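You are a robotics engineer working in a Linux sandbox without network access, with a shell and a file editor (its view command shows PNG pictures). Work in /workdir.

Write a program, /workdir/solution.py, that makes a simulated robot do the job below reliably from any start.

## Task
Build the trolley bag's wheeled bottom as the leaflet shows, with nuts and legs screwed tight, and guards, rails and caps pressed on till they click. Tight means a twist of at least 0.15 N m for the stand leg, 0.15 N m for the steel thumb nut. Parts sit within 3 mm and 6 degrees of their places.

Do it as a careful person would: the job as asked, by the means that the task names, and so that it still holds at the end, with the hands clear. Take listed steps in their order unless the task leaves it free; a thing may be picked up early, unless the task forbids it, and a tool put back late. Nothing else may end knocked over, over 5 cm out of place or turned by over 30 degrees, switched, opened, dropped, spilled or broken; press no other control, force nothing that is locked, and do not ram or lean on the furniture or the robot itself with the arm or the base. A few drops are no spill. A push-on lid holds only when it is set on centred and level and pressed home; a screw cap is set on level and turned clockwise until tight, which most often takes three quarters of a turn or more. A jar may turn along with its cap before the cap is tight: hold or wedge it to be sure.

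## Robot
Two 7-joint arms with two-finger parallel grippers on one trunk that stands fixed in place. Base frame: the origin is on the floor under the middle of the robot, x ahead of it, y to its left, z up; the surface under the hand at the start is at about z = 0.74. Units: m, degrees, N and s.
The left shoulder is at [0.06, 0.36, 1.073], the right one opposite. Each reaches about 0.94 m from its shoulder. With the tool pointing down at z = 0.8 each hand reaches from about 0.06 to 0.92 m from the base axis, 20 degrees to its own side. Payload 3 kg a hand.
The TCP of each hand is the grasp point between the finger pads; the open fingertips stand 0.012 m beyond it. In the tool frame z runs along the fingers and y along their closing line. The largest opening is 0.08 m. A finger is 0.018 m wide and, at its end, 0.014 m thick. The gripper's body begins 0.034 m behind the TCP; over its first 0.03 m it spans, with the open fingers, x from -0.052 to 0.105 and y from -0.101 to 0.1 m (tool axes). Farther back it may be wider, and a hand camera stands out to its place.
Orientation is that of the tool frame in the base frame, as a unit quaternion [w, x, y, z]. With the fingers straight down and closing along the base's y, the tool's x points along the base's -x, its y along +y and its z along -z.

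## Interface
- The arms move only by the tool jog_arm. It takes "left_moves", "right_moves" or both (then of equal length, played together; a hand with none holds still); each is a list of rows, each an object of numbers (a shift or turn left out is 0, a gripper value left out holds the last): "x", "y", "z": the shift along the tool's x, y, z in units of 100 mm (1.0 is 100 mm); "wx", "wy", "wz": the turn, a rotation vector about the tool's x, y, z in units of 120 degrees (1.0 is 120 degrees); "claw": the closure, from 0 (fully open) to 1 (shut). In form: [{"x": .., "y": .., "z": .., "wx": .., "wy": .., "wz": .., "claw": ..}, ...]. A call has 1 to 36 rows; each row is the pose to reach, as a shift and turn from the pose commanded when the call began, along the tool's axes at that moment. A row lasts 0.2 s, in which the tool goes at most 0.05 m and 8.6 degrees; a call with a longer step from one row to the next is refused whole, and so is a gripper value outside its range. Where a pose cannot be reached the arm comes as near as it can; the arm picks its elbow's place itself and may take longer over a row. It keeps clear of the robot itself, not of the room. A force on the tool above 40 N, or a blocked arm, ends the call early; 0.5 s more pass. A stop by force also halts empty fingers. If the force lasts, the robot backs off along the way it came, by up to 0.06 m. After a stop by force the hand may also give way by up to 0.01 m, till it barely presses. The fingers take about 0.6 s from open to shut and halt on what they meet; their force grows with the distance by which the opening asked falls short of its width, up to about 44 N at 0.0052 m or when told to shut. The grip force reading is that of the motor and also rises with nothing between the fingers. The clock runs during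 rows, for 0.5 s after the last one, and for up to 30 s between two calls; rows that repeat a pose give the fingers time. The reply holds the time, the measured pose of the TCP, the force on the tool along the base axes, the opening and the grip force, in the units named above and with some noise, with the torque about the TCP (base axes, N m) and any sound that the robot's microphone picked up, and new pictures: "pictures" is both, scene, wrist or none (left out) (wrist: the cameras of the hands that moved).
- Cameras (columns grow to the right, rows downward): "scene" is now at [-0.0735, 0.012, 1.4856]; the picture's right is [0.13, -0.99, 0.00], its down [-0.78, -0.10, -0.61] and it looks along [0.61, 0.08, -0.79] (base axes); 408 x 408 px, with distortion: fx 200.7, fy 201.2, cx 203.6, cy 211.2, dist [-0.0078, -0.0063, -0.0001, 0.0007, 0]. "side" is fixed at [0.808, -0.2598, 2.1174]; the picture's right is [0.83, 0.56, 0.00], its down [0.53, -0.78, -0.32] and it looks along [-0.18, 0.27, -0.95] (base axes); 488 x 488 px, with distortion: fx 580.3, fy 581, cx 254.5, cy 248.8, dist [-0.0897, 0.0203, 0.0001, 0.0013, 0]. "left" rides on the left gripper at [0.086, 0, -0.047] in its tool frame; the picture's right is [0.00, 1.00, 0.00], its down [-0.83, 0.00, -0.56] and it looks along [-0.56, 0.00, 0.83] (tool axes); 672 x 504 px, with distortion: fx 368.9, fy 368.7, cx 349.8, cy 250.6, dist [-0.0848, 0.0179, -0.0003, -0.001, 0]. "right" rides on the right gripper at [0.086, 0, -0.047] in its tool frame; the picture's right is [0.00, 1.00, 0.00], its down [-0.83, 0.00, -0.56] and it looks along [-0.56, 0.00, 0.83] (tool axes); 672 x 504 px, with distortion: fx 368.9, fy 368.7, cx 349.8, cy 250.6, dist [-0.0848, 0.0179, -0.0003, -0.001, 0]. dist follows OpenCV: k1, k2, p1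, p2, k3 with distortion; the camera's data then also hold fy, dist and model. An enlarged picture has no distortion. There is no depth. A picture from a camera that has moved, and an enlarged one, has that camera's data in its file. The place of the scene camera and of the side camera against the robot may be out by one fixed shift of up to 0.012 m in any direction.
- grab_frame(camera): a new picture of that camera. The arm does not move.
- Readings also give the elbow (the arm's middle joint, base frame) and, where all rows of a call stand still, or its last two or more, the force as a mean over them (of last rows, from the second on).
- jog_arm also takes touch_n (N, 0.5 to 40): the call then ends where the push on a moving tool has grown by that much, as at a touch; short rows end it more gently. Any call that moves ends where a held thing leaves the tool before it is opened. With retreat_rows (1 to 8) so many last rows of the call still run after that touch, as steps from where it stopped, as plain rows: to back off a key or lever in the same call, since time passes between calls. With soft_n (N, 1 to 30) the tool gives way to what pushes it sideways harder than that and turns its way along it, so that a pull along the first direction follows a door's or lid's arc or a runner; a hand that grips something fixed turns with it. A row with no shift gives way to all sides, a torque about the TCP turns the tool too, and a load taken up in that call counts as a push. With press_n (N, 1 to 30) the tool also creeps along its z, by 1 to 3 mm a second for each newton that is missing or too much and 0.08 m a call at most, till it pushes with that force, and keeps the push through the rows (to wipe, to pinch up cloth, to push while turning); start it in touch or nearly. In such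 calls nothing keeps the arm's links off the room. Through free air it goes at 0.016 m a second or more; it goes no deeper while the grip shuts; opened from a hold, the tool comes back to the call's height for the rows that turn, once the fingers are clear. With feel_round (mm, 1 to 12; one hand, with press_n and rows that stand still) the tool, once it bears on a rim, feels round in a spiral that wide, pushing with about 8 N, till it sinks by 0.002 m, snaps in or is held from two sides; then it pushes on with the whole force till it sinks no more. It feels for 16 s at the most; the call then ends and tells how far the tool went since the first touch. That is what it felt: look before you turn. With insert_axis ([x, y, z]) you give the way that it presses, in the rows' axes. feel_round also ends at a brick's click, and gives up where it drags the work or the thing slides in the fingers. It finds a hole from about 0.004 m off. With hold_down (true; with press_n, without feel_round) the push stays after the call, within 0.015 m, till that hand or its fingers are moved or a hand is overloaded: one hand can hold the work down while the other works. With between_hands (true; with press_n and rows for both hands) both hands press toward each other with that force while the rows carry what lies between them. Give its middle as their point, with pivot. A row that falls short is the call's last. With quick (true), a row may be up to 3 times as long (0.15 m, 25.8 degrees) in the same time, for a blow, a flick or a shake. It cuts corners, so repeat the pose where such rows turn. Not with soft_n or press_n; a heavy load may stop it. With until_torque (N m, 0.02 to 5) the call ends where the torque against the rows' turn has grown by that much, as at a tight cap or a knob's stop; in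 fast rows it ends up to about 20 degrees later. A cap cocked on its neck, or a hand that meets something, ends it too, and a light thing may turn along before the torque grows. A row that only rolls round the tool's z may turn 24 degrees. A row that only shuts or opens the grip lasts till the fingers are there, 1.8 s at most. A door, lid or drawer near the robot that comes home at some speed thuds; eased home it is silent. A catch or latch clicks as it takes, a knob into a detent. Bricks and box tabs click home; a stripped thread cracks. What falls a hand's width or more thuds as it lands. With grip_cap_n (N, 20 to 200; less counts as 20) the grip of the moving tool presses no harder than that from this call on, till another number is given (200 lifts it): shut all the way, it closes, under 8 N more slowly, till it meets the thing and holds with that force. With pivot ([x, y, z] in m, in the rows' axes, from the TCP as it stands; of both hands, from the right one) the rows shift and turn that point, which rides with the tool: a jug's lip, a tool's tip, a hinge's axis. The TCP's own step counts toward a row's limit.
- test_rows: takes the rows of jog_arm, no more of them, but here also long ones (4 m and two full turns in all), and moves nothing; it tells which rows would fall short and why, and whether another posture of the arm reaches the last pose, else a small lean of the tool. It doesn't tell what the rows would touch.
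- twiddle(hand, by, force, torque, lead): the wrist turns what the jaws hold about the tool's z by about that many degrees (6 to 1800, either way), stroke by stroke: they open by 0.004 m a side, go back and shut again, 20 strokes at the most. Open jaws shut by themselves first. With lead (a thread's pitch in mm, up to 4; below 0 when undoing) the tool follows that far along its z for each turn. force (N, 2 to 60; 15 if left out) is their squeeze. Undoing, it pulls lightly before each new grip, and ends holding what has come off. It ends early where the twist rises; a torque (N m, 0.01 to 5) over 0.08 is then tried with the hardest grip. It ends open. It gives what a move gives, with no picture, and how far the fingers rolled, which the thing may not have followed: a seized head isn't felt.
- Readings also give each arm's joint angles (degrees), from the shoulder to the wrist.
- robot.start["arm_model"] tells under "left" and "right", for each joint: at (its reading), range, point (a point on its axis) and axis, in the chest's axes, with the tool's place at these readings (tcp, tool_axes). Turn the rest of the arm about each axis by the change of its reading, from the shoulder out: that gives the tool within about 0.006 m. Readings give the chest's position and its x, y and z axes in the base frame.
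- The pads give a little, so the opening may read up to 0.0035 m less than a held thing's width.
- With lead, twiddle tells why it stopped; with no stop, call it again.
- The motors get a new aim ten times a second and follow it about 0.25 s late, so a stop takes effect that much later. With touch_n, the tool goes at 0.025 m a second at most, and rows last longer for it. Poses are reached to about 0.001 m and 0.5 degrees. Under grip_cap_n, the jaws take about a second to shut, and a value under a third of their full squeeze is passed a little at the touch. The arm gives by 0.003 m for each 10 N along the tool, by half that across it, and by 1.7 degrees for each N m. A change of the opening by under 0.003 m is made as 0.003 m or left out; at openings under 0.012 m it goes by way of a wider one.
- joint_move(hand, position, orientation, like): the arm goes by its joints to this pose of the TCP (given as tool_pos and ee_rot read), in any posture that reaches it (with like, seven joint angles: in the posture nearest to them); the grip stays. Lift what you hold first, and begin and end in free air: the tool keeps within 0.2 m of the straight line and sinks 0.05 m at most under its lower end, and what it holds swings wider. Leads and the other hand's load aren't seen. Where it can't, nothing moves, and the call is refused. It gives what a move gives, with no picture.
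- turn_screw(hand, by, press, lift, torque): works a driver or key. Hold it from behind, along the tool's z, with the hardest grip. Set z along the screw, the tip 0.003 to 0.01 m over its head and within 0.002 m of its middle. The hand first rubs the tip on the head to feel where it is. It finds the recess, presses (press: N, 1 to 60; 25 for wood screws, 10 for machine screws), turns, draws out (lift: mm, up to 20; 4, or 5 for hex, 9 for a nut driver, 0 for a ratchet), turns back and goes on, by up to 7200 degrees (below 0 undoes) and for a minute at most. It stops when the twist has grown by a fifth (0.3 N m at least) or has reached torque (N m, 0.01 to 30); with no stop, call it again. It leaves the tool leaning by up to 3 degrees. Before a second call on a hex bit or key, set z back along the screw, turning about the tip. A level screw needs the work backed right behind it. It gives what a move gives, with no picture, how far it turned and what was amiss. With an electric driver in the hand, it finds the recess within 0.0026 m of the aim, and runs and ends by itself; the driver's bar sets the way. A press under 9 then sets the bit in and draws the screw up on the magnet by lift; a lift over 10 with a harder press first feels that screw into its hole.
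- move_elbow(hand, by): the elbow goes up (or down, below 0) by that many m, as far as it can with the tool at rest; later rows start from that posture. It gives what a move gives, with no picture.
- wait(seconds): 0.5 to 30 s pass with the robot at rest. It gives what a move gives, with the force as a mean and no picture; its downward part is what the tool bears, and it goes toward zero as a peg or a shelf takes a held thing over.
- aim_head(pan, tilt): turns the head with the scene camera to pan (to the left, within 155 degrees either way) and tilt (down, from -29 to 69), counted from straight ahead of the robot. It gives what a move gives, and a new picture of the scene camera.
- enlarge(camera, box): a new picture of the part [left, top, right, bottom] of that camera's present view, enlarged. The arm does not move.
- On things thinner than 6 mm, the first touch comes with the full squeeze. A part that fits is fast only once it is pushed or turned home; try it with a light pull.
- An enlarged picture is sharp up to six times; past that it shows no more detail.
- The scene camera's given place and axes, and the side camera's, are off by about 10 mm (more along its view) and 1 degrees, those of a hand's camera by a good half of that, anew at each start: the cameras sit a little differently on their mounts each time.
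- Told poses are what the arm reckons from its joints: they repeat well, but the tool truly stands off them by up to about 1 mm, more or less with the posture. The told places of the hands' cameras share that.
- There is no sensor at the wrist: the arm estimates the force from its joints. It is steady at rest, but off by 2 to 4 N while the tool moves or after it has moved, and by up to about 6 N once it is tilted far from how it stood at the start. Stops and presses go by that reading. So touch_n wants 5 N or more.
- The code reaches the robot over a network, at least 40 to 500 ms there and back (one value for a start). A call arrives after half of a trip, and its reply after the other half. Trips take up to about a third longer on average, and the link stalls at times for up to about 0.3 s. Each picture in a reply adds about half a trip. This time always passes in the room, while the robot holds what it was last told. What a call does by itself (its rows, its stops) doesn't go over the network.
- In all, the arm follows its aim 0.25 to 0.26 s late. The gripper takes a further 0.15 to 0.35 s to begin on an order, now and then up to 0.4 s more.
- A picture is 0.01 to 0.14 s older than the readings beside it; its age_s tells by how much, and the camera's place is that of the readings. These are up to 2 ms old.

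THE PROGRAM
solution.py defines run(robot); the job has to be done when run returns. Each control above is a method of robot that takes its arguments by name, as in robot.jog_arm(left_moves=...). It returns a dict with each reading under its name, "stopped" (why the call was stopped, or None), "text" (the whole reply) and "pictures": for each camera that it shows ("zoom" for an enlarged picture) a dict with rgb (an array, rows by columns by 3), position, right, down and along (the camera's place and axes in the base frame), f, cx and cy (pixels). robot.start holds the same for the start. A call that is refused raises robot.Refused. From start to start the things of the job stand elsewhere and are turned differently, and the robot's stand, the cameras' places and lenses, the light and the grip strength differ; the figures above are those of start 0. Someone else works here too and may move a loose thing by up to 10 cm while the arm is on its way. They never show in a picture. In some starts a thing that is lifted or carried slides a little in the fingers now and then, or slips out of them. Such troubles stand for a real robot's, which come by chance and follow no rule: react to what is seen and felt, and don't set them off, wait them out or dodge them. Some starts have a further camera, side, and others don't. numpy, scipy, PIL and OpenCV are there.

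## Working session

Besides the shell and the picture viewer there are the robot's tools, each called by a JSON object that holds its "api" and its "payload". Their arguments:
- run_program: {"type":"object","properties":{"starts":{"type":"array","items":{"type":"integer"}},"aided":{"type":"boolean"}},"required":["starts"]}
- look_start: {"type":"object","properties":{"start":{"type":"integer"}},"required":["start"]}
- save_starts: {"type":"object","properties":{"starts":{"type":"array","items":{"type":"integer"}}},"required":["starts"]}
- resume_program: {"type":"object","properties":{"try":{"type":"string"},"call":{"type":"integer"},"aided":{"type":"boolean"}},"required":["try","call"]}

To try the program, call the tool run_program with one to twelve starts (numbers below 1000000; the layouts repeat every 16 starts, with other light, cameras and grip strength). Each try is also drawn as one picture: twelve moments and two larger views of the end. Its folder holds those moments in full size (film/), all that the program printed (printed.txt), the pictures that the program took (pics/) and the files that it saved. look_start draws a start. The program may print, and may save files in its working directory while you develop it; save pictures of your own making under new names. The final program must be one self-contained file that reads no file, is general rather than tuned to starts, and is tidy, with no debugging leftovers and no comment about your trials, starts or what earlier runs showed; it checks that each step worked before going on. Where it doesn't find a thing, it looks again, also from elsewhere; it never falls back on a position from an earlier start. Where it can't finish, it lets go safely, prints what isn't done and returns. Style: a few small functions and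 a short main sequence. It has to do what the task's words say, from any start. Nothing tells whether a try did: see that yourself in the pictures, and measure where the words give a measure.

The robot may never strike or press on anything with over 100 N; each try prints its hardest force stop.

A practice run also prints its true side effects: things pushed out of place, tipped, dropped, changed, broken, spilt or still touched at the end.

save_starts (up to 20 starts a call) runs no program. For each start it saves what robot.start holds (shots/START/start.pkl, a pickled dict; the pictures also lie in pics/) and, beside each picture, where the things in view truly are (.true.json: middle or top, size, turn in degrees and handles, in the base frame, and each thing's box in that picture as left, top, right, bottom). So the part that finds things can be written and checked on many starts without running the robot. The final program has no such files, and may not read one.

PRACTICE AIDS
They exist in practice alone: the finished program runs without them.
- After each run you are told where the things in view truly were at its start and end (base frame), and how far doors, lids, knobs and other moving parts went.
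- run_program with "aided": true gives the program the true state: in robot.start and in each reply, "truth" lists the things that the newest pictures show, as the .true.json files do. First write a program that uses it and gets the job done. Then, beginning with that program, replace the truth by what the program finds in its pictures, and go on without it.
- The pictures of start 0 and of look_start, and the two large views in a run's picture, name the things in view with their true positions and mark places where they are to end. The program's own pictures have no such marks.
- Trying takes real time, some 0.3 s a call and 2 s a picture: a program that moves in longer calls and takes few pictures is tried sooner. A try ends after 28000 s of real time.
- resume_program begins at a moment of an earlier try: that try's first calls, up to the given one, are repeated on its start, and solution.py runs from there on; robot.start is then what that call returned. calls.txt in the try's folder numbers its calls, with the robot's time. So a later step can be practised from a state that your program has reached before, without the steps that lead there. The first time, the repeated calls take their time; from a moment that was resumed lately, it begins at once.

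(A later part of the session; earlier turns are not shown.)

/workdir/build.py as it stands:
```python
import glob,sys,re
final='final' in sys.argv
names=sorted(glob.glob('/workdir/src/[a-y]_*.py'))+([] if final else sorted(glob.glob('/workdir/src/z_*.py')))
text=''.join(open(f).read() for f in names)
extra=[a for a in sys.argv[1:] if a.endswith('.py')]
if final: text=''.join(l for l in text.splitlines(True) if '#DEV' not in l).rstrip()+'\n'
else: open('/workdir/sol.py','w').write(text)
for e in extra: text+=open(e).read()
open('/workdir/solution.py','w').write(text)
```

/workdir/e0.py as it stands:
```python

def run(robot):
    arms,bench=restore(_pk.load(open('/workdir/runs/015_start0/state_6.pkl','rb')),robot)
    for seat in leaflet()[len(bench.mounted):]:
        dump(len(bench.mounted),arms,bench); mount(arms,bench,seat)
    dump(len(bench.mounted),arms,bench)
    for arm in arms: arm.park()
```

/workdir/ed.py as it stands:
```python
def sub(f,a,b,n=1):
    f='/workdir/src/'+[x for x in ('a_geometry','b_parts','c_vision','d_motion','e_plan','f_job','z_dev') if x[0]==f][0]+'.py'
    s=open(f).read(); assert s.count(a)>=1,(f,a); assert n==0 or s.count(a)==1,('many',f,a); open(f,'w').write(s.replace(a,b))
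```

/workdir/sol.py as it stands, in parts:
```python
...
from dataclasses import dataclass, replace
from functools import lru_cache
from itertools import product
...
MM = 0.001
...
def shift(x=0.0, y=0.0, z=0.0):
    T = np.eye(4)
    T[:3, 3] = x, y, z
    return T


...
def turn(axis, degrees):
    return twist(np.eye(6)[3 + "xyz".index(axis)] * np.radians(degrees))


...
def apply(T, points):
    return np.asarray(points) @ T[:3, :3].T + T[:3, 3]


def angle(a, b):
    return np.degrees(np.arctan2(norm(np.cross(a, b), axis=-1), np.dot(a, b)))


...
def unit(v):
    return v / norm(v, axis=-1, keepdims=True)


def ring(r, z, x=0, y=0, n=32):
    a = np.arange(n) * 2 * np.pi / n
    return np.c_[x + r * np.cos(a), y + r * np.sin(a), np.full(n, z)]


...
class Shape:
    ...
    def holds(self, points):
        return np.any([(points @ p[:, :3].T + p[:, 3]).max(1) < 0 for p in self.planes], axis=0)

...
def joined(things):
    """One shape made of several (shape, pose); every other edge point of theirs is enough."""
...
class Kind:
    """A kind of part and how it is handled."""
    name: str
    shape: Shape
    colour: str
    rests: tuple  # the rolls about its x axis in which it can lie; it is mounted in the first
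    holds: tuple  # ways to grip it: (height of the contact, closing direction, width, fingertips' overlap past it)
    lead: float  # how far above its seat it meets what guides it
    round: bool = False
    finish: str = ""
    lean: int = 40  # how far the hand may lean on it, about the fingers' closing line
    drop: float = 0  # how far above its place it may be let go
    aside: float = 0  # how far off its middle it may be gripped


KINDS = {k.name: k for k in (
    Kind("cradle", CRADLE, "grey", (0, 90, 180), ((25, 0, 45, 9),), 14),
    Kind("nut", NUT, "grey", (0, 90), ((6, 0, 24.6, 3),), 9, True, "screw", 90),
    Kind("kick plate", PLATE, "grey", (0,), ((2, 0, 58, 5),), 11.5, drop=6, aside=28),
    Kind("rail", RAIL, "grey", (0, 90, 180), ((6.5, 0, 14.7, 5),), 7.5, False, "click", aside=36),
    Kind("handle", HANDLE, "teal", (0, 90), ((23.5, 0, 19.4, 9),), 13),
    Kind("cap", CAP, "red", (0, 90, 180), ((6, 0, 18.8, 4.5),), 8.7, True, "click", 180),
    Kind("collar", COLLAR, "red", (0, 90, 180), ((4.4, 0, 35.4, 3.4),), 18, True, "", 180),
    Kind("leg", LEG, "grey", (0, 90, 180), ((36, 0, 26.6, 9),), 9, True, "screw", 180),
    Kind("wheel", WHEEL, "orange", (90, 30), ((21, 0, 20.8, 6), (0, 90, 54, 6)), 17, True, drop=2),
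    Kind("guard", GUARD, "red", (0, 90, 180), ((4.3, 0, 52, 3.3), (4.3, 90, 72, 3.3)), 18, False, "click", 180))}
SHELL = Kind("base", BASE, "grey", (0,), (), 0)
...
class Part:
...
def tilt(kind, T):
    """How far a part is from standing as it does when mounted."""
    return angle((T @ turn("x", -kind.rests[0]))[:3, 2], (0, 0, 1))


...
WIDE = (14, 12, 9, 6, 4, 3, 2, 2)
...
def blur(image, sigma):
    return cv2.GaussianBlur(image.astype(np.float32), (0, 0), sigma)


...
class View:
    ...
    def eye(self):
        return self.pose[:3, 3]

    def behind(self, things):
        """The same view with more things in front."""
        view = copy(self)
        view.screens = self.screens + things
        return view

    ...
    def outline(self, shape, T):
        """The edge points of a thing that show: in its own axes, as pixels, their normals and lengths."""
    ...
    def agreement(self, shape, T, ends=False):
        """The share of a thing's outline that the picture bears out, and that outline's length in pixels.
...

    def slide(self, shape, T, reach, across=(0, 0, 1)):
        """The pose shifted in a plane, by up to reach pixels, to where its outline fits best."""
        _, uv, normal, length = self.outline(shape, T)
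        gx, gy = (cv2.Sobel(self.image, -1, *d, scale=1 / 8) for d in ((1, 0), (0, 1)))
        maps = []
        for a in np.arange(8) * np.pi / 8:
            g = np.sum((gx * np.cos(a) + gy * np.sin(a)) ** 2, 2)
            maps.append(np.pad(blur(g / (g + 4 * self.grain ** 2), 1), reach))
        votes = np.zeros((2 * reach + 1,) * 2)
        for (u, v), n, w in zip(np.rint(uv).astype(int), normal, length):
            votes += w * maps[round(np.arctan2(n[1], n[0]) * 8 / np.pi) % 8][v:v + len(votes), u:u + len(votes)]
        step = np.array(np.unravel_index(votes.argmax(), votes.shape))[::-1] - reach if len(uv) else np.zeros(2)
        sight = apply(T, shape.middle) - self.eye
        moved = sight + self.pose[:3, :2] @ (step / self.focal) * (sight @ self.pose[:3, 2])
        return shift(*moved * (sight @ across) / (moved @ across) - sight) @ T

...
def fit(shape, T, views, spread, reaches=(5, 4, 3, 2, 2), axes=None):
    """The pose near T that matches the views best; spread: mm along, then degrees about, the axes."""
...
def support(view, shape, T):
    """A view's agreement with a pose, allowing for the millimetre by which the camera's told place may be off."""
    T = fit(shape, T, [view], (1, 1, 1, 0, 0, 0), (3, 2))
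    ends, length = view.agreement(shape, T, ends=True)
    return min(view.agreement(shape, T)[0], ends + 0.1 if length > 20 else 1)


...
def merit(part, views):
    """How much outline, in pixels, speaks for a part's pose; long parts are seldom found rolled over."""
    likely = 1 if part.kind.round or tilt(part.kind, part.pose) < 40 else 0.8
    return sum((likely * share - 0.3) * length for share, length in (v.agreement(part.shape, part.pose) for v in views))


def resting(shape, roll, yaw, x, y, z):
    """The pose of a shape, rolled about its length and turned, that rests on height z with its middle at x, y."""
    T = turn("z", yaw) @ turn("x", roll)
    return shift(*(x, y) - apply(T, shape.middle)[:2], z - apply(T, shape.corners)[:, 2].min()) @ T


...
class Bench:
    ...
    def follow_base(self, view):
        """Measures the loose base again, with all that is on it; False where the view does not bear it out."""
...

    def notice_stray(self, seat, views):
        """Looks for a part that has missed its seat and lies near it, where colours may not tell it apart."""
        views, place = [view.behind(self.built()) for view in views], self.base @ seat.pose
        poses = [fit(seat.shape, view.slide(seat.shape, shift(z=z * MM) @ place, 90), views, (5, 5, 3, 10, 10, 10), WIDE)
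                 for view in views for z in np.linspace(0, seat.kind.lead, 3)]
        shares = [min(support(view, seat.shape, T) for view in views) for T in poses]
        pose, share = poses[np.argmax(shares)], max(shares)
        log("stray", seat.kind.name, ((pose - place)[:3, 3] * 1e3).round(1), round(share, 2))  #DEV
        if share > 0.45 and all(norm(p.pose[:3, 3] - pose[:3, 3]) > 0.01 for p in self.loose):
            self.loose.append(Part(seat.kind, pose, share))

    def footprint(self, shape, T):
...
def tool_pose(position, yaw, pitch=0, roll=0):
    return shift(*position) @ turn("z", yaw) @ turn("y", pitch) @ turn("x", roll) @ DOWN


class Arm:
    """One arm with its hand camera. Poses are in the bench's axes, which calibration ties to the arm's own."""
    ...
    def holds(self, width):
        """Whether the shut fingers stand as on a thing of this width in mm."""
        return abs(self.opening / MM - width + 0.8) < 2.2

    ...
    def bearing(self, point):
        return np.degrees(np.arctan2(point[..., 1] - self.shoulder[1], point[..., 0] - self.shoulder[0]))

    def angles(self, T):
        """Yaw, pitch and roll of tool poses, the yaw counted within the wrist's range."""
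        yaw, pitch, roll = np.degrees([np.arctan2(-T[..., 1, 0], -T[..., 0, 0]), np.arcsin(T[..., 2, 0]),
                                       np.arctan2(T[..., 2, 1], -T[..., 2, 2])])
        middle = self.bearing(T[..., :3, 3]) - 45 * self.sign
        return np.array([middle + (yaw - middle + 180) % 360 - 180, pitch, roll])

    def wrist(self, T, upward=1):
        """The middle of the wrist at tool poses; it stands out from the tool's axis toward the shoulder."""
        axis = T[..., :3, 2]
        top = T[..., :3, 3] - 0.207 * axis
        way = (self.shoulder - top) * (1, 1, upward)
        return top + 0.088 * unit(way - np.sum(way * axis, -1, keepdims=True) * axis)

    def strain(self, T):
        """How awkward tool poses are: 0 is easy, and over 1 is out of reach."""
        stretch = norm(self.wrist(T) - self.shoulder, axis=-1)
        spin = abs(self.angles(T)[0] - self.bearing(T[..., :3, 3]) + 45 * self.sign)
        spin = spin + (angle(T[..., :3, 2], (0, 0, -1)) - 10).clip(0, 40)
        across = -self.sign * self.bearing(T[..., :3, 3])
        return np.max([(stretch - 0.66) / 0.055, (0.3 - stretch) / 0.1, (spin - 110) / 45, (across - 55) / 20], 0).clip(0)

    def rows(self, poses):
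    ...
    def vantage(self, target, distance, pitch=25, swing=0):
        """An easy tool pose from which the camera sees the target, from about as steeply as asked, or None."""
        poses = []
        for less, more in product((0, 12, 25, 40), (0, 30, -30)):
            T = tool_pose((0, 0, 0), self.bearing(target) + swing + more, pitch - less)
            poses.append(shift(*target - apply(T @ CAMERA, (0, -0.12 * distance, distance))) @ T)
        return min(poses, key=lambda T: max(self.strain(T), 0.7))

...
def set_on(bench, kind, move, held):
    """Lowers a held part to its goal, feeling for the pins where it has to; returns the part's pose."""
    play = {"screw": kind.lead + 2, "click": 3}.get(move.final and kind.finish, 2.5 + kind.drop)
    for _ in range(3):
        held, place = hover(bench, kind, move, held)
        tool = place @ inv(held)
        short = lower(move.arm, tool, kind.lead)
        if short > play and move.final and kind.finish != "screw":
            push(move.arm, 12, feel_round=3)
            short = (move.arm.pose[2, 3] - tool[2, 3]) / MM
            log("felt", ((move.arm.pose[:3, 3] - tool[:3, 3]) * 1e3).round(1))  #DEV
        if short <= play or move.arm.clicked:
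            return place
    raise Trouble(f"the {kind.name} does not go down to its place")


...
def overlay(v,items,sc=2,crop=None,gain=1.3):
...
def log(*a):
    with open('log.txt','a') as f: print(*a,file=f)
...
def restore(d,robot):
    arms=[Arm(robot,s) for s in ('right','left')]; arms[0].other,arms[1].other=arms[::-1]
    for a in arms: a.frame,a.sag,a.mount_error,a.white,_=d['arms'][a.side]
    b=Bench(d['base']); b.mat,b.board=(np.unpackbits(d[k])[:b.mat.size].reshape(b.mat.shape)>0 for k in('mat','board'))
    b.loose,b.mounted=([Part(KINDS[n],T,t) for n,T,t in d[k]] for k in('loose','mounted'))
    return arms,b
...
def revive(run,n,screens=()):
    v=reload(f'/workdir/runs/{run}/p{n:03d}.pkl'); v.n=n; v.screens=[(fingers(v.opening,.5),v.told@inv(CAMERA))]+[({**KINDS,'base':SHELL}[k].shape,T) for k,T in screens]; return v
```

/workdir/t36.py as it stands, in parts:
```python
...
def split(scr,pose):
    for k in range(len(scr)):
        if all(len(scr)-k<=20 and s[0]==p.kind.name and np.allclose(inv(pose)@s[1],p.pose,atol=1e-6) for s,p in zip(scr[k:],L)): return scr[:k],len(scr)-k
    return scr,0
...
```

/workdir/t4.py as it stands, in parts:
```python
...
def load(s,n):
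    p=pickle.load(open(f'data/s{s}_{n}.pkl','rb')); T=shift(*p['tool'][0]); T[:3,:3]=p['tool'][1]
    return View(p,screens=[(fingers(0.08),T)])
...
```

```bash
cd /workdir && cat ov.py; for r in 33 35 36 40; do grep -B1 "^held leg" runs/024_start$r/log.txt | paste - - - | cut -c1-120; echo; done
```

```text
# ov.py RUN what name [n-th ...] : overlays of recorded observations
from sol import *
import sys
run,name=sys.argv[1:3]; want=[int(a) for a in sys.argv[3:]]
ims=[]; done=set()
for what,nm,pose,vs in observations(run)[::-1]:
    if nm!=name: continue
    for n,s in vs:
        if n in want and n not in done:
            done.add(n); v=revive(run,n,s); im=overlay(v,[({**KINDS,'base':SHELL}[nm].shape,pose)],sc=3,crop=60,gain=2.0); k=min(530/im.shape[1],450/im.shape[0]); im=cv2.resize(im,None,fx=k,fy=k)
            im=np.pad(im,((0,452-im.shape[0]),(0,532-im.shape[1]),(0,0))); cv2.putText(im,f'{n} {what}',(4,14),0,.5,(0,255,0)); ims.append((n,im))
ims=[i for _,i in sorted(ims,key=lambda t:t[0])]
while len(ims)%3: ims.append(ims[0]*0)
cv2.imwrite('v/a.png',np.vstack([np.hstack(ims[k:k+3]) for k in range(0,len(ims),3)]))
   picture 182 hover leg	held leg [-3.3  0.1  0.3 -0.1  0.1  0.1] 0.5	--
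   picture 186 hover leg	held leg [-0.7  0.1 -0.2 -0.  -0.1  0. ] 0.56	--
   picture 190 hover leg	held leg [ 0.6 -0.   2.2  0.2  0.5  0. ] 0.38	--
   picture 206 hover leg	held leg [ 0.3  0.1  0.5  0.3 -0.7  0. ] 0.56	--
   picture 231 hover leg	held leg [1.  0.1 2.2 0.3 0.3 0. ] 0.65	

   picture 196 hover leg	held leg [ 1.6 -0.  -0.4  0.  -0.3  0. ] 0.52	--
   picture 201 hover leg	held leg [ 0.4  0.   0.7 -0.3 -1.4  0. ] 0.54	--
   picture 228 hover leg	held leg [ 1.   0.   0.4  0.  -0.4  0. ] 0.55	--
   picture 233 hover leg	held leg [ 0.9  0.4  0.7 -1.1  4.2  0. ] 0.33	--
   picture 248 hover leg	held leg [-0.4  0.2  0.4  0.1 -0.7  0. ] 0.62	

   picture 212 hover leg	held leg [ 0.2 -0.1  0.4  0.4  2.4 -0.1] 0.84	--
   picture 228 hover leg	held leg [-3.3  0.  -0.2  0.  -4.2 -0. ] 0.18	--
   picture 245 hover leg	held leg [ 0.1 -0.  -0.2  0.3  1.  -0.1] 0.83	--
   picture 246 hover leg	held leg [ 1.9 -0.   2.4 -0.1  0.4 -0. ] 0.72	--
   picture 251 hover leg	held leg [ 0.4 -0.  -0.1 -0.3 -1.   0. ] 0.66	--
   picture 277 hover leg	held leg [ 0.9 -0.1  0.1 -0.1 -0.3 -0.1] 0.64	--
   picture 282 hover leg	held leg [ 0.6  0.2 -0.1  0.   1.4  0. ] 0.7	--
   picture 286 hover leg	held leg [ 0.5 -0.   0.2 -0.5 -0.9  0. ] 0.64	

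   picture 192 hover leg	held leg [ 1.7 -0.  -1.7  0.1 -1.2  0.2] 0.57	--
   picture 196 hover leg	held leg [-0.6 -0.2  8.2  0.1  1.6 -0.1] 0.59	--
   picture 211 hover leg	held leg [ 0.3 -0.   0.8 -0.1  1.9  0. ] 0.85	--
   picture 228 hover leg	held leg [ 1.1  0.1 -1.5  0.2 -0.8  0.1] 0.64	--
   picture 232 hover leg	held leg [ 0.5  0.1  0.2 -0.  -0.9  0. ] 0.52	--
   picture 255 hover leg	held leg [ 1.1  0.1 -1.7  0.1 -0.4  0.2] 0.55	--
   picture 260 hover leg	held leg [ 0.  -0.   0.   0.2  1.8 -0.1] 0.84	--
   picture 264 hover leg	held leg [ 1.2  0.   0.1  0.1 -1.1 -0. ] 0.5	
```

```bash
cd /workdir && python3 ov.py 024_start33 leg 182 190 206 && cp v/a.png v/b1.png && python3 ov.py 024_start35 leg 196 233 248 && cp v/a.png v/b2.png && python3 ov.py 024_start36 leg 228 246 251 && cp v/a.png v/b3.png && python3 -c "
import cv2,numpy as np
cv2.imwrite('v/a.png',np.vstack([cv2.imread(f'v/b{i}.png') for i in (1,2,3)]))"
```

```text
(no output)
```

View /workdir/v/a.png

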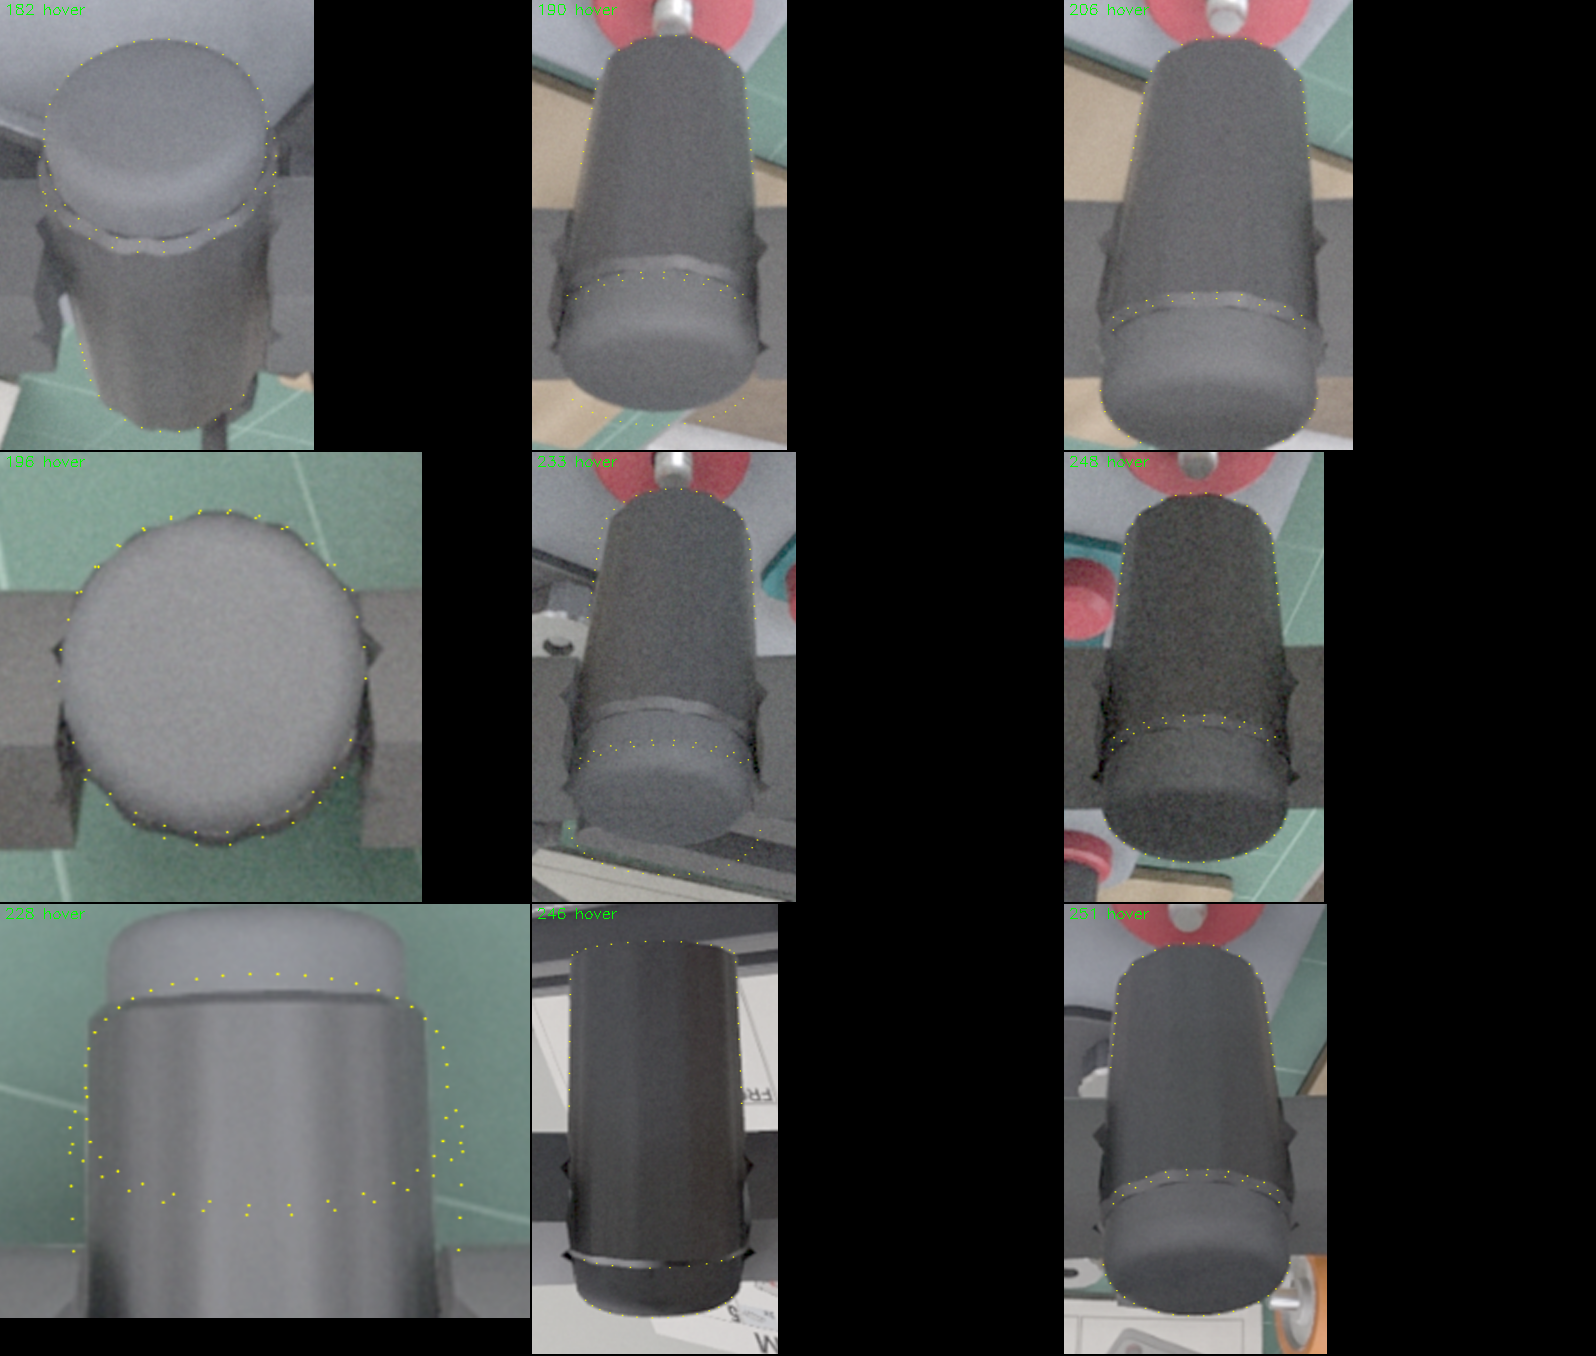

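```bash
cd /workdir && cat > t44.py <<'E'
from sol import *
import glob,re
class R: start={}
arms={s[0]:Arm(R,s) for s in ('left','right')}
rows=[]
for f in glob.glob('runs/024*/log.txt'):
    for l in open(f):
        m=re.match(r'   \. \S+ ([lr]) \d+ (?:\{.*?\})? ?\[([^\]]*)\] \[([^\]]*)\] .* J ((?:-?\d+ ){7})E',l)
        if m:
            a=arms[m[1]]; p=np.array(m[2].split(),float)/1e3; an=np.array(m[3].split(),float); J=np.array(m[4].split(),float)
            T=tool_pose(p,*an)
            reach=a.wrist(T,0)-a.shoulder; d=norm(reach)
            fore=np.degrees(np.arcsin(-reach[2]/d)+np.arccos(np.clip((d*d+0.0476)/(0.7856*d),-1,1)))
            lean=np.degrees(np.arctan2(T[:2,2]@unit(reach[:2]),-T[2,2]))
            rows.append((78-fore-lean,J[5],J[2],J[4],lean,d,'joint 6' in l,norm(a.wrist(T)-a.shoulder),J[3]))
r=np.array(rows); print(len(r))
for lo,hi in ((-60,-35),(-35,-30),(-30,-25),(-25,-20),(-20,-10),(-10,0),(0,20),(20,60),(60,120)):
    s=r[(r[:,0]>lo)&(r[:,0]<=hi)]
    if len(s): print(lo,hi,len(s),'err',np.percentile(s[:,1]-s[:,0],[1,25,50,75,99]).round(),'limit hits',s[:,6].sum())
print(r[r[:,6]>0].round(2)[::4])
for lo in np.arange(0.14,0.3,0.02):
    s=r[(r[:,7]>lo)&(r[:,7]<=lo+.02)]
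    if len(s): print(round(lo,2),len(s),np.percentile(s[:,8],[0,50,100]),np.percentile(abs(s[:,2]),[0,50,100]))
E
python3 t44.py
```

```text
13083
-60 -35 38 err [ 6. 12. 55. 59. 65.] limit hits 4.0
-35 -30 73 err [ -2.  -0.   0.   0. 111.] limit hits 34.0
-30 -25 34 err [-5. -1. -0.  0. 54.] limit hits 0.0
-25 -20 20 err [-8. -2. -2. -0.  1.] limit hits 0.0
-20 -10 33 err [-7. -1. -0.  0.  8.] limit hits 0.0
-10 0 34 err [-0.  1.  3. 29. 50.] limit hits 0.0
0 20 803 err [-1. -0.  0.  2. 19.] limit hits 0.0
20 60 10593 err [-1. -0.  0.  2. 19.] limit hits 0.0
60 120 1455 err [-4. -0.  0.  2. 20.] limit hits 0.0
[[-39.34 -33.   -47.     3.    48.43   0.43   1.     0.43 134.  ]
 [-33.02 -33.   -11.     0.    32.58   0.34   1.     0.34 152.  ]
 [-32.42 -32.   -14.    -2.    31.81   0.34   1.     0.34 151.  ]
 [-33.07 -33.   -12.    -1.    32.55   0.34   1.     0.34 152.  ]
 [-32.88 -33.   -11.     0.    32.68   0.34   1.     0.34 152.  ]
 [-33.15 -33.   -13.    -1.    32.84   0.33   1.     0.33 153.  ]
 [-32.92 -33.   -14.    -2.    32.98   0.33   1.     0.33 153.  ]
 [-33.38 -33.   -14.    -1.    32.5    0.34   1.     0.34 152.  ]
 [-32.94 -33.   -14.    -3.    32.57   0.33   1.     0.33 153.  ]
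 [-32.25 -32.    -6.     0.    41.05   0.44   1.     0.44 132.  ]]
0.16 15 [174. 174. 174.] [80. 81. 91.]
0.2 14 [158. 173. 174.] [ 3. 15. 70.]
0.22 34 [154. 163. 172.] [ 1.  11.5 54. ]
0.24 36 [152. 166. 169.] [ 1. 20. 67.]
0.26 41 [156. 163. 166.] [ 1.  7. 61.]
0.28 54 [151. 160. 162.] [  0.  26. 124.]
```

```bash
cd /workdir && cat rs.py; python3 - <<'E'
from ed import sub
sub('d','''    def strain(self, T):
        """How awkward tool poses are: 0 is easy, and over 1 is out of reach."""
        stretch = norm(self.wrist(T) - self.shoulder, axis=-1)
        spin = abs(self.angles(T)[0] - self.bearing(T[..., :3, 3]) + 45 * self.sign)
        spin = spin + (angle(T[..., :3, 2], (0, 0, -1)) - 10).clip(0, 40)
        across = -self.sign * self.bearing(T[..., :3, 3])
        return np.max([(stretch - 0.66) / 0.055, (0.3 - stretch) / 0.1, (spin - 110) / 45, (across - 55) / 20], 0).clip(0)
''','''    def bend(self, T):
        """The angle of the wrist's middle joint at tool poses, with the elbow up."""
        reach = self.wrist(T, upward=0) - self.shoulder
        d = norm(reach, axis=-1)
        forearm = np.arcsin(-reach[..., 2] / d) + np.arccos(((d * d + 0.0476) / (0.7856 * d)).clip(-1, 1))
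        outward = np.arctan2(np.sum(T[..., :2, 2] * unit(reach[..., :2]), -1), -T[..., 2, 2])
        return 78 - np.degrees(forearm + outward)

    def strain(self, T):
        """How awkward tool poses are: 0 is easy, and over 1 is out of reach."""
        stretch = norm(self.wrist(T) - self.shoulder, axis=-1)
        spin = abs(self.angles(T)[0] - self.bearing(T[..., :3, 3]) + 45 * self.sign)
        spin = spin + (angle(T[..., :3, 2], (0, 0, -1)) - 10).clip(0, 40)
        from_other_arm = norm(T[..., :2, 3] - 0.207 * T[..., :2, 2] - (0.25, -0.49 * self.sign), axis=-1)
        return np.max([(stretch - 0.66) / 0.055, (0.3 - stretch) / 0.1, (spin - 110) / 45, (-10 - self.bend(T)) / 16,
                       (0.3 - from_other_arm) / 0.1], 0).clip(0)
''')
sub('d','''        """An easy tool pose from which the camera sees the target, from about as steeply as asked, or None."""
        poses = []
        for less, more in product((0, 12, 25, 40), (0, 30, -30)):
            T = tool_pose((0, 0, 0), self.bearing(target) + swing + more, pitch - less)
''','''        """An easy tool pose from which the camera sees the target, as nearly in the way asked as can be."""
        poses = []
        for lean, more in product((pitch, pitch - 12, pitch - 25, pitch - 40, 45), (0, 30, -30)):
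            T = tool_pose((0, 0, 0), self.bearing(target) + swing + more, lean)
''')
sub('b','''    lead: float  # how far above its seat it meets what guides it
''','''    lead: float  # how far above its seat it meets what guides it
    play: float = 2.5  # how far above its seat it may come to bear, once guided
''')
sub('b','''3),), 9, True, "screw", 90),''','''3),), 9, 11, True, "screw", 90),''')
sub('b','''11.5, drop=6, aside=28),''','''11.5, 8.5, drop=6, aside=28),''')
sub('b','''7.5, False, "click", aside=36),''','''7.5, 3, False, "click", aside=36),''')
sub('b','''8.7, True, "click", 180),''','''8.7, 3, True, "click", 180),''')
sub('b','''18, True, "", 180),''','''18, 2.5, True, "", 180),''')
sub('b','''9),), 9, True, "screw", 180),''','''9),), 9, 7.3, True, "screw", 180),''')
sub('b','''17, True, drop=2),''','''17, 4.5, True, drop=2),''')
sub('b','''18, False, "click", 180))}''','''18, 3, False, "click", 180))}''')
sub('f','''    play = {"screw": kind.lead + 2, "click": 3}.get(move.final and kind.finish, 2.5 + kind.drop)
''','''    play = kind.play if move.final else 2.5 + kind.drop
''')
sub('f','''        if short > play and move.final and kind.finish != "screw":''','''        if short > play and move.final:''')
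E
grep -n "def hand_eye" -A32 src/c_vision.py | tail -18
```

```text
# rs.py run state  -> builds a solution that resumes from that state, prints the call number
import sys,pickle,os
run,name=sys.argv[1:3]
d=pickle.load(open(f'runs/{run}/state_{name}.pkl','rb'))
calls=[l.split() for l in open(f'runs/{run}/calls.txt')]
n=max(int(c[0]) for c in calls if float(c[1])<=d['time']+0.051)
open('e0.py','w').write(f'''
def run(robot):
    d=_pk.load(open('/workdir/runs/{run}/state_{name}.pkl','rb')); arms,bench=restore(d,robot); HOME[0]=d.get('home',bench.base)
    class Todo(list):
        def __bool__(self): return len(self)>20-{sys.argv[3] if len(sys.argv)>3 else 20}
    todo=Todo(leaflet()[{name}:]); build(arms,bench,todo); dump(20-len(todo),arms,bench,home=HOME[0])
    for arm in arms: arm.park()
''')
os.system('python3 build.py e0.py'); print(run,n)
234-        x = least_squares(misses, x, x_scale=spread, loss="soft_l1").x
235-
236-    def sights(d):
237-        error = twist(x[:6] + d[:6])
238-        return ([(v, BASE, inv(v.told @ error) @ base @ twist(x[6:] + d[6:])) for v in views]
239-                + [(v.unscreened(), PADS, inv(CAMERA @ error)) for v in views])
240-
241-    x = x + adjust(sights, spread, (6, 4, 3, 2, 2))
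242-    return twist(x[:6]), base @ twist(x[6:])
243-
244-
245-def merit(part, views):
246-    """How much outline, in pixels, speaks for a part's pose; long parts are seldom found rolled over."""
247-    likely = 1 if part.kind.round or tilt(part.kind, part.pose) < 40 else 0.8
248-    return sum((likely * share - 0.3) * length for share, length in (v.agreement(part.shape, part.pose) for v in views))
249-
250-
251-def resting(shape, roll, yaw, x, y, z):
```

```bash
cd /workdir && python3 - <<'E'
from ed import sub
sub('a','from functools import lru_cache','from functools import cached_property, lru_cache')
sub('c','''    def slide(self, shape, T, reach, across=(0, 0, 1)):
        """The pose shifted in a plane, by up to reach pixels, to where its outline fits best."""
        _, uv, normal, length = self.outline(shape, T)
        gx, gy = (cv2.Sobel(self.image, -1, *d, scale=1 / 8) for d in ((1, 0), (0, 1)))
        maps = []
        for a in np.arange(8) * np.pi / 8:
            g = np.sum((gx * np.cos(a) + gy * np.sin(a)) ** 2, 2)
            maps.append(np.pad(blur(g / (g + 4 * self.grain ** 2), 1), reach))
        votes = np.zeros((2 * reach + 1,) * 2)
''','''    @cached_property
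    def edge_maps(self):
        """How clear an edge each pixel shows, in each of eight directions."""
        gx, gy = (cv2.Sobel(self.image, -1, *d, scale=1 / 8) for d in ((1, 0), (0, 1)))
        slopes = [np.sum((gx * x + gy * y) ** 2, 2) for x, y, _ in ring(1, 0, n=16)[:8]]
        return np.array([blur(g / (g + 4 * self.grain ** 2), 1) for g in slopes])

    def apart_from(self, things):
        """The same view, in which the edges of these things no longer draw an outline that slides."""
        _, uv, normal, length = self.outline(joined(things), np.eye(4))
        along = normal[:, ::-1] * (0.5, -0.5) * length[:, None]
        lines, view = np.rint(np.stack([uv - along, uv + along], 1)).astype(np.int32), copy(self)
        view.edge_maps = self.edge_maps * cv2.polylines(np.ones(self.rgb.shape[:2], np.uint8), lines, False, 0, 4)
        return view

    def slide(self, shape, T, reach, across=(0, 0, 1)):
        """The pose shifted in a plane, by up to reach pixels, to where its outline fits best."""
        _, uv, normal, length = self.outline(shape, T)
        maps, votes = np.pad(self.edge_maps, ((0,), (reach,), (reach,))), np.zeros((2 * reach + 1,) * 2)
''')
sub('c','''    def notice_stray(self, seat, views):
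        """Looks for a part that has missed its seat and lies near it, where colours may not tell it apart."""
        views, place = [view.behind(self.built()) for view in views], self.base @ seat.pose
        poses = [fit(seat.shape, view.slide(seat.shape, shift(z=z * MM) @ place, 90), views, (5, 5, 3, 10, 10, 10), WIDE)
                 for view in views for z in np.linspace(0, seat.kind.lead, 3)]
        shares = [min(support(view, seat.shape, T) for view in views) for T in poses]
        pose, share = poses[np.argmax(shares)], max(shares)
        log("stray", seat.kind.name, ((pose - place)[:3, 3] * 1e3).round(1), round(share, 2))  #DEV
        if share > 0.45 and all(norm(p.pose[:3, 3] - pose[:3, 3]) > 0.01 for p in self.loose):
            self.loose.append(Part(seat.kind, pose, share))
''','''    def notice_stray(self, kind, starts, views, reach):
        """Looks near these poses for a part that lies among the mounted ones, where colours do not tell it apart."""
        shape, built = kind.shape, joined(self.built())
        slid = [(view, view.slide(shape, T, reach)) for view in (v.apart_from(self.built()) for v in views) for T in starts]
        slid.sort(key=lambda s: -merit(Part(kind, s[1]), s[:1]))
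        views = [view.behind(self.built()) for view in views]
        poses = [fit(shape, T, views, (5, 5, 5, 12, 12, 12), WIDE) for _, T in slid[:16]]
        parts = [Part(kind, T, min(support(view, shape, T) for view in views)) for T in poses
                 if built.holds(apply(shift(z=2 * MM) @ T, shape.points)).mean() < 0.05]
        part = max(parts, key=lambda p: p.trust, default=None)
        log("stray", kind.name, part and (part.middle * 1e3).round(1), part and round(tilt(kind, part.pose)), sorted(round(p.trust, 2) for p in parts)[::-1])  #DEV
        if part and part.trust > 0.45 and all(norm(p.middle - part.middle) > 0.01 for p in self.loose):
            self.loose.append(part)

    def lying_about(self, kind):
        """Poses in which a part may lie all over the base."""
        spots = apply(self.base, np.array(list(product((-70, 0, 70), (-105, -35, 35, 105), [4]))) * MM)
        return [resting(kind.shape, roll, yaw, *spot) for spot in spots for roll in kind.rests
                for yaw in range(0, 1 if kind.round and roll % 180 == 0 else 180, 15)]
''')
E
python3 build.py; cat > t45.py <<'E'
from sol import *
import sol,sys,pickle,time
sol.log=lambda *a: print(*a)
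class R: start={}
run,state,name=sys.argv[1:4]
arms,b=restore(pickle.load(open(f'runs/{run}/state_{state}.pkl','rb')),R)
k=KINDS[name]
for pair in sys.argv[4:]:
    vs=[revive(run,int(n)) for n in pair.split(',')]
    b.follow_base(vs[0]); b.loose=[]
    t=time.time(); b.notice_stray(k,b.lying_about(k),vs,55); print(pair,time.time()-t)
E
python3 t45.py 024_start35 15 leg 250,251 250,252 251,252 250,253 234,237 234,235; grep -n "picture\|TROUBLE\|STATE" runs/022_start27/log.txt | sed -n '/STATE 15/,$p' | head -40 | cut -d: -f2 | tr '\n' ';'
```

```text
base [-0.2  0.3 -0.5 -0.1 -0.1 -0.1] [   0.66 6965.29]
stray leg [636.3 184.7 804.4] 7 [0.41, 0.39, 0.36, 0.29, 0.25, 0.24, 0.22, 0.15, 0.03, 0.0, 0.0]
250,251 4.130746603012085
base [ 0.   0.  -0.5 -0.1 -0.1  0. ] [   0.66 6960.66]
stray leg [ 720.6 -126.5  784.1] 80 [0.32, 0.31, 0.24, 0.15, 0.0, 0.0, 0.0, 0.0, 0.0, 0.0]
250,252 3.6755106449127197
base [ 0.2  0.7 -0.3 -0.2 -0.1 -0.1] [   0.61 6968.73]
stray leg [ 582.8 -116.1  790.2] 95 [0.31, 0.22, 0.14, 0.0, 0.0, 0.0]
251,252 3.6869654655456543
base [-0.2 -0.7 -0.5 -0.1 -0.1  0.1] [   0.66 6960.64]
stray leg [642.8 192.9 792.3] 9 [0.38, 0.37, 0.34, 0.34, 0.34, 0.32, 0.32, 0.31, 0.31, 0.29, 0.29, 0.25, 0.0]
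250,253 4.091245174407959
base [-0.   0.  -0.3 -0.1 -0.   0. ] [   0.67 7073.96]
stray leg [701.4 118.6 794.9] 87 [0.31, 0.31, 0.27, 0.26, 0.25, 0.25, 0.24, 0.21, 0.19, 0.17, 0.15, 0.15, 0.15]
234,237 4.040754556655884
base [-0.   0.  -0.3 -0.1 -0.  -0. ] [   0.67 7073.95]
stray leg [637.9 189.  797.9] 7 [0.37, 0.37, 0.36, 0.35, 0.33, 0.28, 0.23]
234,235 3.832171678543091
STATE 15 1874.6;   picture 206 inspect leg;   picture 207 inspect leg;   picture 208 inspect leg;   picture 209 over leg;   picture 210 hover leg;TROUBLE the base has moved;   picture 211 base again;   picture 212 seat;   picture 213 seat;   picture 214 survey;   picture 215 survey;   picture 216 survey;   picture 217 survey;   picture 218 survey;   picture 219 survey;   picture 220 survey;   picture 221 survey;   picture 222 inspect leg;   picture 223 inspect leg;   picture 224 inspect leg;   picture 225 over leg;   picture 226 hover leg;TROUBLE the base has moved;   picture 227 base again;   picture 228 seat;   picture 229 seat;   picture 230 survey;   picture 231 survey;   picture 232 survey;   picture 233 survey;   picture 234 survey;   picture 235 survey;   picture 236 survey;   picture 237 survey;   picture 238 survey;   picture 239 survey;   picture 240 inspect leg;   picture 241 inspect leg;   picture 242 over leg;
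```

```bash
cd /workdir && cat > t46.py <<'E'
from sol import *
import sol,sys,pickle,time
class R: start={}
run,state,name='024_start35',15,'leg'
arms,b=restore(pickle.load(open(f'runs/{run}/state_{state}.pkl','rb')),R)
k=KINDS[name]; vs=[revive(run,n) for n in (250,251,252)]
b.follow_base(vs[0]); vs=[v.behind(b.built()) for v in vs]
res=[]
for yaw in range(0,360,20):
  for t in (-20,0,20):
    T=shift(.582,-.114,.785)@turn('z',yaw)@turn('x',90+t)@shift(*-k.shape.middle)
    T=fit(k.shape,T,vs,(5,5,5,12,12,12),WIDE); res.append((min(support(v,k.shape,T) for v in vs),yaw,t,T))
res.sort(key=lambda r:-r[0])
for s,y,t,T in res[:6]: print(round(s,2),y,t,apply(T,k.shape.middle).round(4),round(tilt(k,T)),[round(v.agreement(k.shape,T)[0],2) for v in vs])
ims=[cv2.resize(overlay(v,[(k.shape,res[0][3])],sc=4,crop=70,gain=2),(450,450)) for v in vs]
m=vs[0].apart_from(b.built()).edge_maps.max(0)
cv2.imwrite('v/a.png',np.vstack([np.hstack(ims),np.pad(cv2.cvtColor(np.uint8(255*np.hstack([vs[0].edge_maps.max(0),m])),cv2.COLOR_GRAY2BGR),((0,0),(0,6),(0,0)))]))
E
python3 t46.py
```

```text
0.56 40 20 [ 0.5818 -0.1135  0.7858] 104 [0.6, 0.53, 0.63]
0.56 60 20 [ 0.5818 -0.1135  0.7857] 104 [0.61, 0.54, 0.64]
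0.42 40 0 [ 0.5818 -0.1131  0.7846] 96 [0.4, 0.41, 0.45]
0.37 40 -20 [ 0.5814 -0.1127  0.7858] 93 [0.37, 0.37, 0.47]
0.36 60 0 [ 0.5817 -0.1129  0.7854] 93 [0.41, 0.37, 0.48]
0.35 60 -20 [ 0.5809 -0.1125  0.7868] 90 [0.33, 0.33, 0.42]
```

View /workdir/v/a.png

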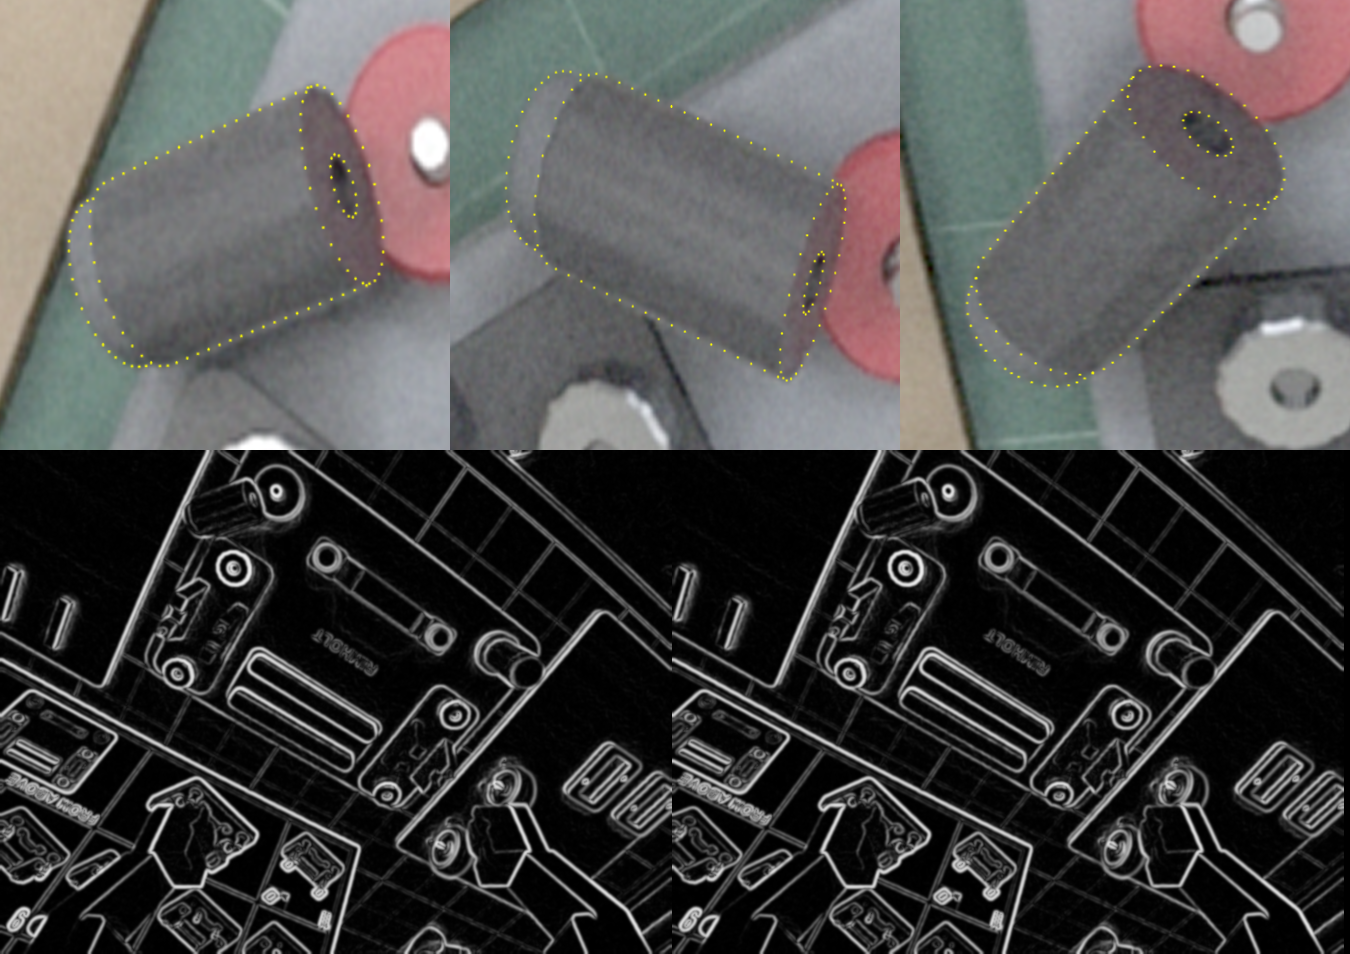

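```bash
cd /workdir && cat t38.py; cat t37.py; sed -n 251,262p src/c_vision.py
```

```text
# t38.py RUN:STATE:n ... masks
from sol import *
import sol,sys,pickle,time
class R: start={}
sol.log=lambda *a:None; sol.record=lambda *a:None
ims=[]
for a in sys.argv[1:]:
    run,st,n=a.split(':'); n=int(n)
    arms,b=restore(pickle.load(open(f'runs/{run}/state_{st}.pkl','rb')),R)
    bases={vs[0][0]:pose for what,name,pose,vs in observations(run) if what=='base'}
    b.base=bases[min([k for k in bases if k>n])]
    v=revive(run,n); b.follow_base(v); unseen,masks=b.candidates(v,v.p['white'],0.25)
    at=v.project(np.c_[GRID.reshape(-1,2),np.full(GRID.size//2,LEVEL)]).reshape(GRID.shape).astype(np.float32)
    top=cv2.remap(v.rgb[...,::-1].copy(),at,None,cv2.INTER_LINEAR); top=(255*(top/255.)**.7).astype(np.uint8)
    m=top.copy(); m[masks['grey'][1]]//=2; m[masks['grey'][0]]=(0,255,255)
    ij=np.argwhere(~unseen); lo,hi=ij.min(0),ij.max(0)
    im=np.hstack([x[lo[0]:hi[0],lo[1]:hi[1]][::-1,::-1] for x in (top,m)]); k=min(790/im.shape[1],500/im.shape[0]); im=cv2.resize(im,None,fx=k,fy=k)
    ims.append(np.pad(im,((0,502-im.shape[0]),(0,792-im.shape[1]),(0,0))))
while len(ims)%2: ims.append(ims[0]*0)
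cv2.imwrite('v/a.png',np.vstack([np.hstack(ims[k:k+2]) for k in range(0,len(ims),2)]))
# t37.py RUN STATE margin n... : notice on pictures with the bench of a state
from sol import *
import sol,sys,pickle,time
run,st,margin=sys.argv[1:4]; ns=[int(a) for a in sys.argv[4:]]
class R: start={}
arms,b=restore(pickle.load(open(f'runs/{run}/state_{st}.pkl','rb')),R)
sol.log=lambda *a:None; sol.record=lambda *a:None
ims=[]
bases={vs[0][0]:pose for what,name,pose,vs in observations(run) if what=='base'}
k=min([n for n in bases if n>max(ns)]); b.base=bases[k]
for n in ns:
    v=revive(run,n); t=time.time(); b.notice(v,v.p['white'],KINDS.get(margin))
    print(n,round(time.time()-t,1),[(p.kind.name,round(p.trust,2),tuple((p.middle*1e3).round().astype(int))) for p in b.loose if p.kind.colour=='grey'], len(b.loose))
    im=overlay(v,[(p.shape,p.pose,f'{p.kind.name} {p.trust:.2f}') for p in b.loose],sc=.79); cv2.putText(im,str(n),(4,14),0,.5,(0,255,0)); ims.append(im)
while len(ims)%3: ims.append(ims[0]*0)
cv2.imwrite('v/a.png',np.vstack([np.hstack(ims[k:k+3]) for k in range(0,len(ims),3)]))
    x = x + adjust(sights, spread, (6, 4, 3, 2, 2))
    return twist(x[:6]), base @ twist(x[6:])


def merit(part, views):
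    """How much outline, in pixels, speaks for a part's pose; long parts are seldom found rolled over."""
    likely = 1 if part.kind.round or tilt(part.kind, part.pose) < 40 else 0.8
    return sum((likely * share - 0.3) * length for share, length in (v.agreement(part.shape, part.pose) for v in views))


def resting(shape, roll, yaw, x, y, z):
    """The pose of a shape, rolled about its length and turned, that rests on height z with its middle at x, y."""
```

```bash
cd /workdir && python3 t38.py 024_start35:15:250 024_start35:15:251 024_start35:15:253 024_start35:15:256
```

```text
(no output)
```

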